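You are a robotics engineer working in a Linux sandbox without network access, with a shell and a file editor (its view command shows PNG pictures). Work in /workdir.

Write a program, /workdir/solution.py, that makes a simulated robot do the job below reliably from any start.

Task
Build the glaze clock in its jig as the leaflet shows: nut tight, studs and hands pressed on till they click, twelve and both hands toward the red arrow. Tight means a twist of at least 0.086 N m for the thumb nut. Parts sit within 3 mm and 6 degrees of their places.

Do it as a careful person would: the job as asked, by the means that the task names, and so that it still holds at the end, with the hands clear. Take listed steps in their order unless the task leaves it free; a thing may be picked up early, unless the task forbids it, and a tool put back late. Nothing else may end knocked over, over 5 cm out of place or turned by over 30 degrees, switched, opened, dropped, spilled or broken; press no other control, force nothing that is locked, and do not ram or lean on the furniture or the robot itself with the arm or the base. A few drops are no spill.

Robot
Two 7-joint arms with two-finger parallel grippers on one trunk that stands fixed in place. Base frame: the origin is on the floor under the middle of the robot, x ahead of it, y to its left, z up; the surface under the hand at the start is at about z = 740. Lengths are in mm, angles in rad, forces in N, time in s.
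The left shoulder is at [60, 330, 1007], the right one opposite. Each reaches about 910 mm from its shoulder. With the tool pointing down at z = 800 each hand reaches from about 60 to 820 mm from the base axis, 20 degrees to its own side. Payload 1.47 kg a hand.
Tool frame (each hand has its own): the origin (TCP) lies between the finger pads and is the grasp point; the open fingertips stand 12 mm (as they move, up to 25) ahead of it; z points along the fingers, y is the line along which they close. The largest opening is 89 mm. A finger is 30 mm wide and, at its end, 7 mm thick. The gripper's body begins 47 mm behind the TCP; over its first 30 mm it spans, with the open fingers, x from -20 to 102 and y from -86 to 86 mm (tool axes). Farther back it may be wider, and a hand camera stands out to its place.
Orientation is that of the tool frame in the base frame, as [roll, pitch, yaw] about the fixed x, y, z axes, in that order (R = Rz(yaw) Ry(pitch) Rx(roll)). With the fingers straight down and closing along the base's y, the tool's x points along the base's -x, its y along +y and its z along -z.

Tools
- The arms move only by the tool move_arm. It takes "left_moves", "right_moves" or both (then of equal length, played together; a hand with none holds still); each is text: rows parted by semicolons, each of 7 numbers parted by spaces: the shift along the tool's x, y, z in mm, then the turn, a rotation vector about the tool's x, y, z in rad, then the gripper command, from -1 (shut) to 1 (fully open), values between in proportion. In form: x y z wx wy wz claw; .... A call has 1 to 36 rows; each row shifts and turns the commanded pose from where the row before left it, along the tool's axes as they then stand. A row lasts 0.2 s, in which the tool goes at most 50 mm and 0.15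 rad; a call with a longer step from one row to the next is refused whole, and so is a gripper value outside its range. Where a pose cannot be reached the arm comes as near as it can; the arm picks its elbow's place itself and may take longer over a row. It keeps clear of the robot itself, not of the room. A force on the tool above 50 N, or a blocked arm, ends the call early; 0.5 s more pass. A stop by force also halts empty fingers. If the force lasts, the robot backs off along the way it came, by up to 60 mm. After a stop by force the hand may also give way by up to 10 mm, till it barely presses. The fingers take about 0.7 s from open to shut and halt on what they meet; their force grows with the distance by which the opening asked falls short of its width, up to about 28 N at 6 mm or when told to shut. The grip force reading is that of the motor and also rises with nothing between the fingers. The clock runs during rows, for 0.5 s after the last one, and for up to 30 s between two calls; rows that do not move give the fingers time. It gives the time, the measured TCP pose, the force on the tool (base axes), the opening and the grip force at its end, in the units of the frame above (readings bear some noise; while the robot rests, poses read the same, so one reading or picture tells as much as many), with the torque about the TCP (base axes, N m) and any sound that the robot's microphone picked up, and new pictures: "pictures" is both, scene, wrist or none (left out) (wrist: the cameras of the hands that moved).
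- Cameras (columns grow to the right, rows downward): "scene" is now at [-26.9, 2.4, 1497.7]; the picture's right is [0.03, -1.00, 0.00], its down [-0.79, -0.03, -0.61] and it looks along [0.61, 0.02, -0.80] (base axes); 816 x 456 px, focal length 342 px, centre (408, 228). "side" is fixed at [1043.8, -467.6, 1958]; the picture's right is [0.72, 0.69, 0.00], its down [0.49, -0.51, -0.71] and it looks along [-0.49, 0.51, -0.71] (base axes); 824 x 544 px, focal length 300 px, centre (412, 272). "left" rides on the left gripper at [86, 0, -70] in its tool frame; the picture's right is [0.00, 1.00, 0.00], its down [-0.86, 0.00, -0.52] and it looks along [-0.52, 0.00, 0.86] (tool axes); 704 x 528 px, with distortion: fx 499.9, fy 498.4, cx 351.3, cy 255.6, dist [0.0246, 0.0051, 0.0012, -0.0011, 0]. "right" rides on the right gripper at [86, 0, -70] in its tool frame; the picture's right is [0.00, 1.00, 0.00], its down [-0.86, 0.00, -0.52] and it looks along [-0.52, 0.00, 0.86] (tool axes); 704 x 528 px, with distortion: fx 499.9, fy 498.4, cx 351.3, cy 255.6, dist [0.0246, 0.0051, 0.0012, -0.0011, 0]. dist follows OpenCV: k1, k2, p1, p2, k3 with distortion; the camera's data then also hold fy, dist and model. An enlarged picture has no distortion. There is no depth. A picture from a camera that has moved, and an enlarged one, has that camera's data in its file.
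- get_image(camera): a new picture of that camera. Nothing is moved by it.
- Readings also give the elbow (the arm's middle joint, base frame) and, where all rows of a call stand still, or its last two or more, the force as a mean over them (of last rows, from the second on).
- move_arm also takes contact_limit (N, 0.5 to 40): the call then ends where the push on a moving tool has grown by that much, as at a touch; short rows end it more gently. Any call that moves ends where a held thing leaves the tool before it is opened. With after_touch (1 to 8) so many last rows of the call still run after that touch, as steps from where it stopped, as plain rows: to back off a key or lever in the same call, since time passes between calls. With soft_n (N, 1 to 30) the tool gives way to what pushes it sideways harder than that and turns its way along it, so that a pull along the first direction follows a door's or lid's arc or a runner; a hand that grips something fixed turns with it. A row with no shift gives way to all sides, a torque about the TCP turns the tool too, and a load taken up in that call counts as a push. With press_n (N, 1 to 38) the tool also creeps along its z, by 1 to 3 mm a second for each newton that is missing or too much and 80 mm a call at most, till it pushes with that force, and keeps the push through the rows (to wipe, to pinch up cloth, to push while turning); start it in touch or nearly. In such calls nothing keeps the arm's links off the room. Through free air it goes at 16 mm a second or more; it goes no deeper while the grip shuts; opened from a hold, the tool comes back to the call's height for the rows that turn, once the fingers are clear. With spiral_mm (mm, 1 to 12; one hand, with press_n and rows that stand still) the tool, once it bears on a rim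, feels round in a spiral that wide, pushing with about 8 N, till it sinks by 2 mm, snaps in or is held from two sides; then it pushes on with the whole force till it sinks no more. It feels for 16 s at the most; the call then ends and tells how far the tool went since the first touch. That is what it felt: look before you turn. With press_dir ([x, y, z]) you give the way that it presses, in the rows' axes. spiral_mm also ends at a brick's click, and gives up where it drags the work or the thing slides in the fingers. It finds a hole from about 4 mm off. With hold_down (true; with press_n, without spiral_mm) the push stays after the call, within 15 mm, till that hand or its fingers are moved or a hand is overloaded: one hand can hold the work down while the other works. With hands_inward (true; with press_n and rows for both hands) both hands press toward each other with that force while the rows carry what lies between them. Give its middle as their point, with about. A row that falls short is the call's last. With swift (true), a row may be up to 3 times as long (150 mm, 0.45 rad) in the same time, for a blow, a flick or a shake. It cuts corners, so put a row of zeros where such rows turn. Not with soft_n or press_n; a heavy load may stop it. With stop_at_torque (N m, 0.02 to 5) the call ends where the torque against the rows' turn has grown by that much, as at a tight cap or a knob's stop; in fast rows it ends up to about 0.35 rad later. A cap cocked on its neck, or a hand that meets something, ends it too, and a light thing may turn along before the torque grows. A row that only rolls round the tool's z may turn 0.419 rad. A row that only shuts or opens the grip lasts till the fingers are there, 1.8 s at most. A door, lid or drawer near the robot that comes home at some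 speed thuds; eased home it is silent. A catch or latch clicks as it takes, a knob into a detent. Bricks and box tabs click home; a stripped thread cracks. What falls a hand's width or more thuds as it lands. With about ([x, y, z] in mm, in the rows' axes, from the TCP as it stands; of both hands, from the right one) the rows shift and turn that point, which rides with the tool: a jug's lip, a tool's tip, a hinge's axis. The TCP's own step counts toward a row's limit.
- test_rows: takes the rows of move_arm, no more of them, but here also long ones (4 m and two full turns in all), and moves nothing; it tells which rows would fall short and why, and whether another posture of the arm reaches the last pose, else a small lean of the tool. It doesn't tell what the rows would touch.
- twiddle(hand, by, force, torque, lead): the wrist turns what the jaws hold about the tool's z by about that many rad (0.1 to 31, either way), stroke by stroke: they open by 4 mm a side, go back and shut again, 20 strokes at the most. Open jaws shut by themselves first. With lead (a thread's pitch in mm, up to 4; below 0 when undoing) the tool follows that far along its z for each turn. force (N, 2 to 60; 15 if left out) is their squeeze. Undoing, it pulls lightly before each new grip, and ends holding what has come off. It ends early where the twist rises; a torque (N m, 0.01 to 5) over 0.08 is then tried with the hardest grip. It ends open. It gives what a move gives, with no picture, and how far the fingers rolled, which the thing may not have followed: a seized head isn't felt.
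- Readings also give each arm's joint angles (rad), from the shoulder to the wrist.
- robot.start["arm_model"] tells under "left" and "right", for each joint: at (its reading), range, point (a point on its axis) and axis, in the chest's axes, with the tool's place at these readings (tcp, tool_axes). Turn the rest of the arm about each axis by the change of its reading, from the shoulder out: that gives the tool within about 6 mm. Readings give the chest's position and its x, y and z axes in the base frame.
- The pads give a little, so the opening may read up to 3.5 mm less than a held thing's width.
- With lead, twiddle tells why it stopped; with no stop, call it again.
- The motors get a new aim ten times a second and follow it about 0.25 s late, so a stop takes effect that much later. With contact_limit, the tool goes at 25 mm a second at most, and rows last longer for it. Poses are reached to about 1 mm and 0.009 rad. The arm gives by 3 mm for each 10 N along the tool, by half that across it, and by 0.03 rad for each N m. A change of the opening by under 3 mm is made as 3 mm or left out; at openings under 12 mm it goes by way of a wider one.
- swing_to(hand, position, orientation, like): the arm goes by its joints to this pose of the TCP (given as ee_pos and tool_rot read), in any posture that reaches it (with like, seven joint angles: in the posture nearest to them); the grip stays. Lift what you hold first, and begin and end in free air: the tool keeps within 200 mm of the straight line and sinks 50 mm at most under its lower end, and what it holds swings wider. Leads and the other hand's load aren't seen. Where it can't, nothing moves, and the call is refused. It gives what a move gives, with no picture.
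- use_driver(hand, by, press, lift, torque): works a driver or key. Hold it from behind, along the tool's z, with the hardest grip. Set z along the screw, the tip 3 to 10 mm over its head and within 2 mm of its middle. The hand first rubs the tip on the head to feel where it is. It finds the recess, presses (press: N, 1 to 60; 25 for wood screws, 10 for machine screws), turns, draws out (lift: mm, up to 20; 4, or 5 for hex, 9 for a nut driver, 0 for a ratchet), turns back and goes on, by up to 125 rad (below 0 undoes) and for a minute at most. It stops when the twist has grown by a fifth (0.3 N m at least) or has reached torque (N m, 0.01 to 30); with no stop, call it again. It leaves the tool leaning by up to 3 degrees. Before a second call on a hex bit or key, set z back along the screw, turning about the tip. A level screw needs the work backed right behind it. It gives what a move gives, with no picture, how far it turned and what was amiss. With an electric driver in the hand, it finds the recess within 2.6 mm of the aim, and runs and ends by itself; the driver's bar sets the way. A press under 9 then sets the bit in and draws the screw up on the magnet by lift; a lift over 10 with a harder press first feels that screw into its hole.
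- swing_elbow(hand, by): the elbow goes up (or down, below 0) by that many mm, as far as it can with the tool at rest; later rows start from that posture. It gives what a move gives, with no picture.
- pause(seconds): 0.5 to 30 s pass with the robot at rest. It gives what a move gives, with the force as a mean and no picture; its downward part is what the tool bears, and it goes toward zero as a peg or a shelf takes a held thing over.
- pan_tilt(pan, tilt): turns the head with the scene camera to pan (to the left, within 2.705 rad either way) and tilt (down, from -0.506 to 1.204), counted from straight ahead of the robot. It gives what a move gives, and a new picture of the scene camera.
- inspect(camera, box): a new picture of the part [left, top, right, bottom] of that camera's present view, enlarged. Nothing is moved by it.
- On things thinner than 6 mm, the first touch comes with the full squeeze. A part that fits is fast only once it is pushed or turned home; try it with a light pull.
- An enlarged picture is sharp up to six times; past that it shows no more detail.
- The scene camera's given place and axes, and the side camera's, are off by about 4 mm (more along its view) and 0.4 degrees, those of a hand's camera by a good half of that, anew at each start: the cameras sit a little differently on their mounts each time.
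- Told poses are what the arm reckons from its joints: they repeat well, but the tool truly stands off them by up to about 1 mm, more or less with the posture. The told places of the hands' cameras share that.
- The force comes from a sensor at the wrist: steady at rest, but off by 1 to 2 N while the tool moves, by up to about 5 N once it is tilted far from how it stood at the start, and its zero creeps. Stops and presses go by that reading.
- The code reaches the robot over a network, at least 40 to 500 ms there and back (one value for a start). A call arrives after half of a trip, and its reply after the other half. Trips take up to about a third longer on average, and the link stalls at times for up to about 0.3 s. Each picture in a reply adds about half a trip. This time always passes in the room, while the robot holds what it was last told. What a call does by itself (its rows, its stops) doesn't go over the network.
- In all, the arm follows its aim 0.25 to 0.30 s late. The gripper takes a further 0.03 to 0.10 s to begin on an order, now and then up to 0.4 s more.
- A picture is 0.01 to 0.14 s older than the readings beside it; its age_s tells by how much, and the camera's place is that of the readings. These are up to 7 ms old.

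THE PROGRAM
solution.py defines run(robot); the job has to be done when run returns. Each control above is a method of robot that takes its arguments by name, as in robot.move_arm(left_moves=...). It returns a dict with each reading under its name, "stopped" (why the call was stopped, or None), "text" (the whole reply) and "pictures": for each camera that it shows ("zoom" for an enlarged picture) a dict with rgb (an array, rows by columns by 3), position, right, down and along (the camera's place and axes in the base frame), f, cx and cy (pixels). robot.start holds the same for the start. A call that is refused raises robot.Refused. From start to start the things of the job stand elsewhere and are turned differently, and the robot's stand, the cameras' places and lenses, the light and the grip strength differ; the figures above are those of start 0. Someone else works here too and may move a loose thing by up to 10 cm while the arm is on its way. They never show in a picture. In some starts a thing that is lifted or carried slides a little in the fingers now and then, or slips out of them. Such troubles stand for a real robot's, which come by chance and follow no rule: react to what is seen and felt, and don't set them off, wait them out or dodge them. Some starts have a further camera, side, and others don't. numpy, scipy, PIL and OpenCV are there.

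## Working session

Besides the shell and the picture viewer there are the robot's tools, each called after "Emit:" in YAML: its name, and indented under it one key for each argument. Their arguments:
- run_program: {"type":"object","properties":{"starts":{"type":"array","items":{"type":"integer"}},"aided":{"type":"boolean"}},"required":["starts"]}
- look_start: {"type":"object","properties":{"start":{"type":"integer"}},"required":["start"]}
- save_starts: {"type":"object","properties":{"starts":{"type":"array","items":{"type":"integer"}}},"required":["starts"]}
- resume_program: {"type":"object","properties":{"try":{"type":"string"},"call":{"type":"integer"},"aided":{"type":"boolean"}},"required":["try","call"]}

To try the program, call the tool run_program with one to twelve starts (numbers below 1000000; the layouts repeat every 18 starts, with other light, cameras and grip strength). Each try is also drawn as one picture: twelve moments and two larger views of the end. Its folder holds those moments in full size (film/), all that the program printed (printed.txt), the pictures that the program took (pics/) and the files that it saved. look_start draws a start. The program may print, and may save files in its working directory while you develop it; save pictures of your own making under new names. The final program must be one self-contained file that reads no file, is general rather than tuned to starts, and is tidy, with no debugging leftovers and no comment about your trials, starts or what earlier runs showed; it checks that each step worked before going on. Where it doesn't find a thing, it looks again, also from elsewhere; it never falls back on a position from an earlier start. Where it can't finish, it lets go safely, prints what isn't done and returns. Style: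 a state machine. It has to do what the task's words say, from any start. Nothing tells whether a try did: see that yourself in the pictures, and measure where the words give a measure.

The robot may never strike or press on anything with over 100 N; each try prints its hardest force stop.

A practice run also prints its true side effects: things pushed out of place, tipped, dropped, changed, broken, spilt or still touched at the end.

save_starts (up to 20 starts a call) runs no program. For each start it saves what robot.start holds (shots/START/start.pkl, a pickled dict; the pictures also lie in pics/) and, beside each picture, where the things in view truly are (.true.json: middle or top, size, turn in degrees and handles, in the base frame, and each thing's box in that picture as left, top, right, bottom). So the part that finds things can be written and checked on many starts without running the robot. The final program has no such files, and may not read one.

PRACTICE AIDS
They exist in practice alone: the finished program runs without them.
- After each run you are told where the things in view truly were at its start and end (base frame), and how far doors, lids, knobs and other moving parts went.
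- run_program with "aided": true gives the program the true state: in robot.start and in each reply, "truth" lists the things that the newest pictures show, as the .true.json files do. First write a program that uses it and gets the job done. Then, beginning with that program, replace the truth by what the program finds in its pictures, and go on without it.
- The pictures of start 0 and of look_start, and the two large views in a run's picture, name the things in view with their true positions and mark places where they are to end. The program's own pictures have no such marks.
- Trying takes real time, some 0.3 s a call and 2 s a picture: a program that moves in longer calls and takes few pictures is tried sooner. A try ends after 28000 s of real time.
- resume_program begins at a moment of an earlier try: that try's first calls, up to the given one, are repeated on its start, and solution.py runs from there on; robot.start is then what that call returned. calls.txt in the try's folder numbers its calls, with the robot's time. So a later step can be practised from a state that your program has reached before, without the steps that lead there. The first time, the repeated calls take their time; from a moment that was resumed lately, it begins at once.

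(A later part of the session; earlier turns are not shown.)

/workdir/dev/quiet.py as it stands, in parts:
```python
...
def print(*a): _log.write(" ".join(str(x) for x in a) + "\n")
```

```bash
cd /workdir && sed -n 50,66p runs/008_start18/log.txt | cut -c1-200; grep -h "slid" runs/010_start48/log.txt | grep -v "slide " | head -3;  grep -h "^   [0-9]" runs/0{08,09,10}*/log.txt | sed 's/.*q3=[-0-9.]* \(e[0-9]* \)\?//' | sed 's/[0-9][0-9.]*/N/g' | sort | uniq -c | sort -rn | cut -c1-230 | head -20
```

```text
   23.6 r move11  p[299.7, -419.3, 958.7] w88.8 F[0.3, 0.2, -0.1] q3=-0.01 
   26.4 l move10  p[514.1, 125.4, 863.5] w88.8 F[0.6, -0.3, -0.2] q3=0.443 
n004_located_movement at [547.3 112.9 740. ]
      saw teal stud [468.3  94.8 748. ] axis [ 0.07  1.   -0.03] merit 0.81 score 1.39
== FIT_MOVEMENT movement
      grip cost 0.1 -> 0.1 room 14.3 left slide 0.0 width 8.0 gap 16 lean 0.00 roll -0.12
   28.5 l move5  p[547.7, 112.3, 814.0] w52.0 F[-0.2, 0.0, 0.0] q3=0.401 
n005_take_movement share 0.83/116 at [547.6 112.7 740. ]
      moved by [ 0.29 -0.23  0.  ]
   29.9 l move1  p[547.6, 112.4, 814.0] w24.0 F[-0.2, 0.0, 0.0] q3=0.401 
   30.7 l move1  p[547.9, 112.9, 804.3] w24.0 F[-0.2, 0.1, 0.4] q3=0.391 
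   32.8 l move7 {'contact_limit': 5.0} p[547.8, 112.5, 783.9] w24.0 F[0.1, -0.2, 0.0] q3=0.375 
   34.0 l move1  p[547.5, 112.6, 783.7] w7.6 F[-0.2, 0.0, 0.2] q3=0.375 
   36.6 l move10  p[614.3, 1.0, 820.5] w3.2 F[0.1, -0.4, 0.5] q3=0.269 
!! the movement has left the fingers
== RECOVER movement
   38.0 l move1  p[614.4, 0.9, 819.5] w10.0 F[0.2, -0.2, 0.2] q3=0.269 
   6605 
    173 stopped in row N (left hand): the force on the tool changed by as much as was asked; the commanded pose now lies on the row's line, as far along as the tool got
    140 heard: snap
     82 hardest press of base, trunk or arm so far: N N
     39 stopped in row N (right hand): the force on the tool changed by as much as was asked; the commanded pose now lies on the row's line, as far along as the tool got
     35 fingers rolled: N | strokes: N
     21 right hand out of reach, approached as far as the arm can: row N (row N: joint N, N at its end (N is at the shoulder); short by N mm and N rad) | hardest press of base, trunk or arm so far: N N
     15 right hand out of reach, approached as far as the arm can: row N (row N: joint N at its end (N is at the shoulder); short by N mm and N rad) | hardest press of base, trunk or arm so far: N N
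     15 left hand out of reach, approached as far as the arm can: row N
     13 fingers rolled: N | strokes: N | stopped: the twist at the wrist rose to the torque asked for
      9 right hand out of reach, approached as far as the arm can: row N
      6 the right forearm leant on something, up to N N | hardest press of base, trunk or arm so far: N N
      2 the right forearm leant on something, up to N N
      2 left hand out of reach, approached as far as the arm can: row N (row N: the arm is stretched; short by N mm and N rad)
      1 the right tool went since the first touch: [-N, -N, -N] | stopped in row N (right hand): it sank and bears again, or is held from two sides; the commanded pose is now the measured one
      1 the right forearm leant on something, up to N N | hardest press of base, trunk or arm so far: N N | stopped in row N (right hand): the arm was blocked (forearm on something outside); the commanded pose is now the measured 
      1 the left tool went since the first touch: [N, N, N] | stopped in row N (left hand): it sank and bears again, or is held from two sides; the commanded pose is now the measured one
      1 the left tool went since the first touch: [N, -N, -N]
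      1 stopped in row N (left hand): the held thing left the tool; the commanded pose is now the measured one
      1 left hand out of reach, approached as far as the arm can: row N (row N: joint N at its end (N is at the shoulder); short by N mm and N rad)
```

```bash
cd /workdir && python - <<'E'
import glob,re,collections
st=collections.defaultdict(list)
for d in sorted(glob.glob('/workdir/runs/0[01][09]_*')):
    txt=open(d+'/log.txt').read()
    for b in txt.split('\n== ')[1:]:
        h=b.split('\n')[0]
        if h.split()[0] in('FIT_MOVEMENT','FIT_FACE','PUT_ON_FITTING','PUT_IN_STUD') and 'seat miss' in b:
            k=h.split(' ',1)[1]; k='stud' if 'stud' in k else k
            m=re.findall(r'seat miss \[(.*)\]',b)
            st[k].append((b.count("'press_n': 5"),float(m[0].split()[2]),float(m[-1].split()[2])))
for k,v in st.items():
    print(k,len(v),collections.Counter(x[0] for x in v), [x[1:] for x in v if k!='stud' or x[0]][:16])
E
grep -h "jig change\|      off " runs/010*/log.txt | paste - -
```

```text
movement 14 Counter({0: 13, 1: 1}) [(4.18, 3.98), (3.38, 3.38), (3.27, 3.27), (-0.45, -0.45), (0.63, 0.63), (3.69, 3.69), (-0.82, -0.82), (-0.71, -0.71), (-0.1, -0.1), (3.88, 3.88), (3.23, 3.23), (-0.76, -0.76), (2.87, 2.87), (-0.51, -0.51)]
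face 12 Counter({0: 10, 1: 1, 5: 1}) [(-1.0, -1.0), (-1.23, -1.23), (0.78, 0.78), (0.71, 0.71), (-0.03, -0.03), (-0.22, -0.22), (12.96, -1.54), (-0.01, -0.01), (6.23, 6.63), (-0.68, -0.68), (-0.62, -0.62), (0.41, 0.41)]
washer 11 Counter({0: 4, 1: 3, 2: 3, 4: 1}) [(9.72, 5.12), (10.54, 2.14), (10.48, 2.08), (1.64, 1.64), (2.68, 2.68), (10.13, 3.63), (2.02, 2.02), (9.94, 2.24), (2.46, 2.46), (10.1, 2.3), (10.09, 1.79)]
nut 11 Counter({0: 8, 1: 2, 4: 1}) [(5.82, 5.82), (9.01, 6.31), (6.62, 6.62), (6.23, 6.23), (8.78, 5.98), (6.22, 6.22), (5.95, 5.95), (8.78, 5.88), (5.84, 5.84), (5.81, 5.81), (5.98, 5.98)]
stud 112 Counter({0: 110, 2: 1, 1: 1}) [(7.67, 3.37), (5.51, 3.01)]
hour hand 9 Counter({1: 7, 0: 2}) [(7.9, 3.3), (2.72, 2.72), (7.96, 2.76), (7.24, 2.04), (7.91, 3.91), (7.61, 4.31), (7.59, 2.59), (7.38, 2.58), (1.98, 1.98)]
minute hand 9 Counter({0: 6, 1: 3}) [(2.1, 2.1), (5.25, 2.05), (2.59, 2.59), (2.45, 2.45), (1.5, 1.5), (5.95, 1.55), (6.39, 1.29), (1.28, 1.28), (1.59, 1.59)]
      jig change [-0.27 -0.68  0.  ] share 0.85/39	      off [-0.01  0.04 -0.24] 0.001
      jig change [ 0.66 -1.24  0.  ] share 0.95/39	      off [ 0.18  0.02 -0.6 ] -0.006
      jig change [1.17 0.35 0.  ] share 0.76/34	      off [-0.28 -1.    0.76] -0.005
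      jig change [0.05 0.18 0.  ] share 1.00/47	      off [-0.82  0.39 -1.4 ] -0.002
      jig change [-0.    0.56  0.  ] share 0.98/48	      off [-0.82  0.63 -1.29] -0.003
      jig change [0.04 0.35 0.  ] share 0.98/46	      off [ 0.59 -0.66 -0.61] -0.001
      jig change [0.59 0.85 0.  ] share 0.84/63	      off [-1.11 -0.39 -0.69] 0.000
      jig change [-0.69 -0.19  0.  ] share 1.00/35	      off [ 0.56 -0.38 -0.6 ] -0.002
```

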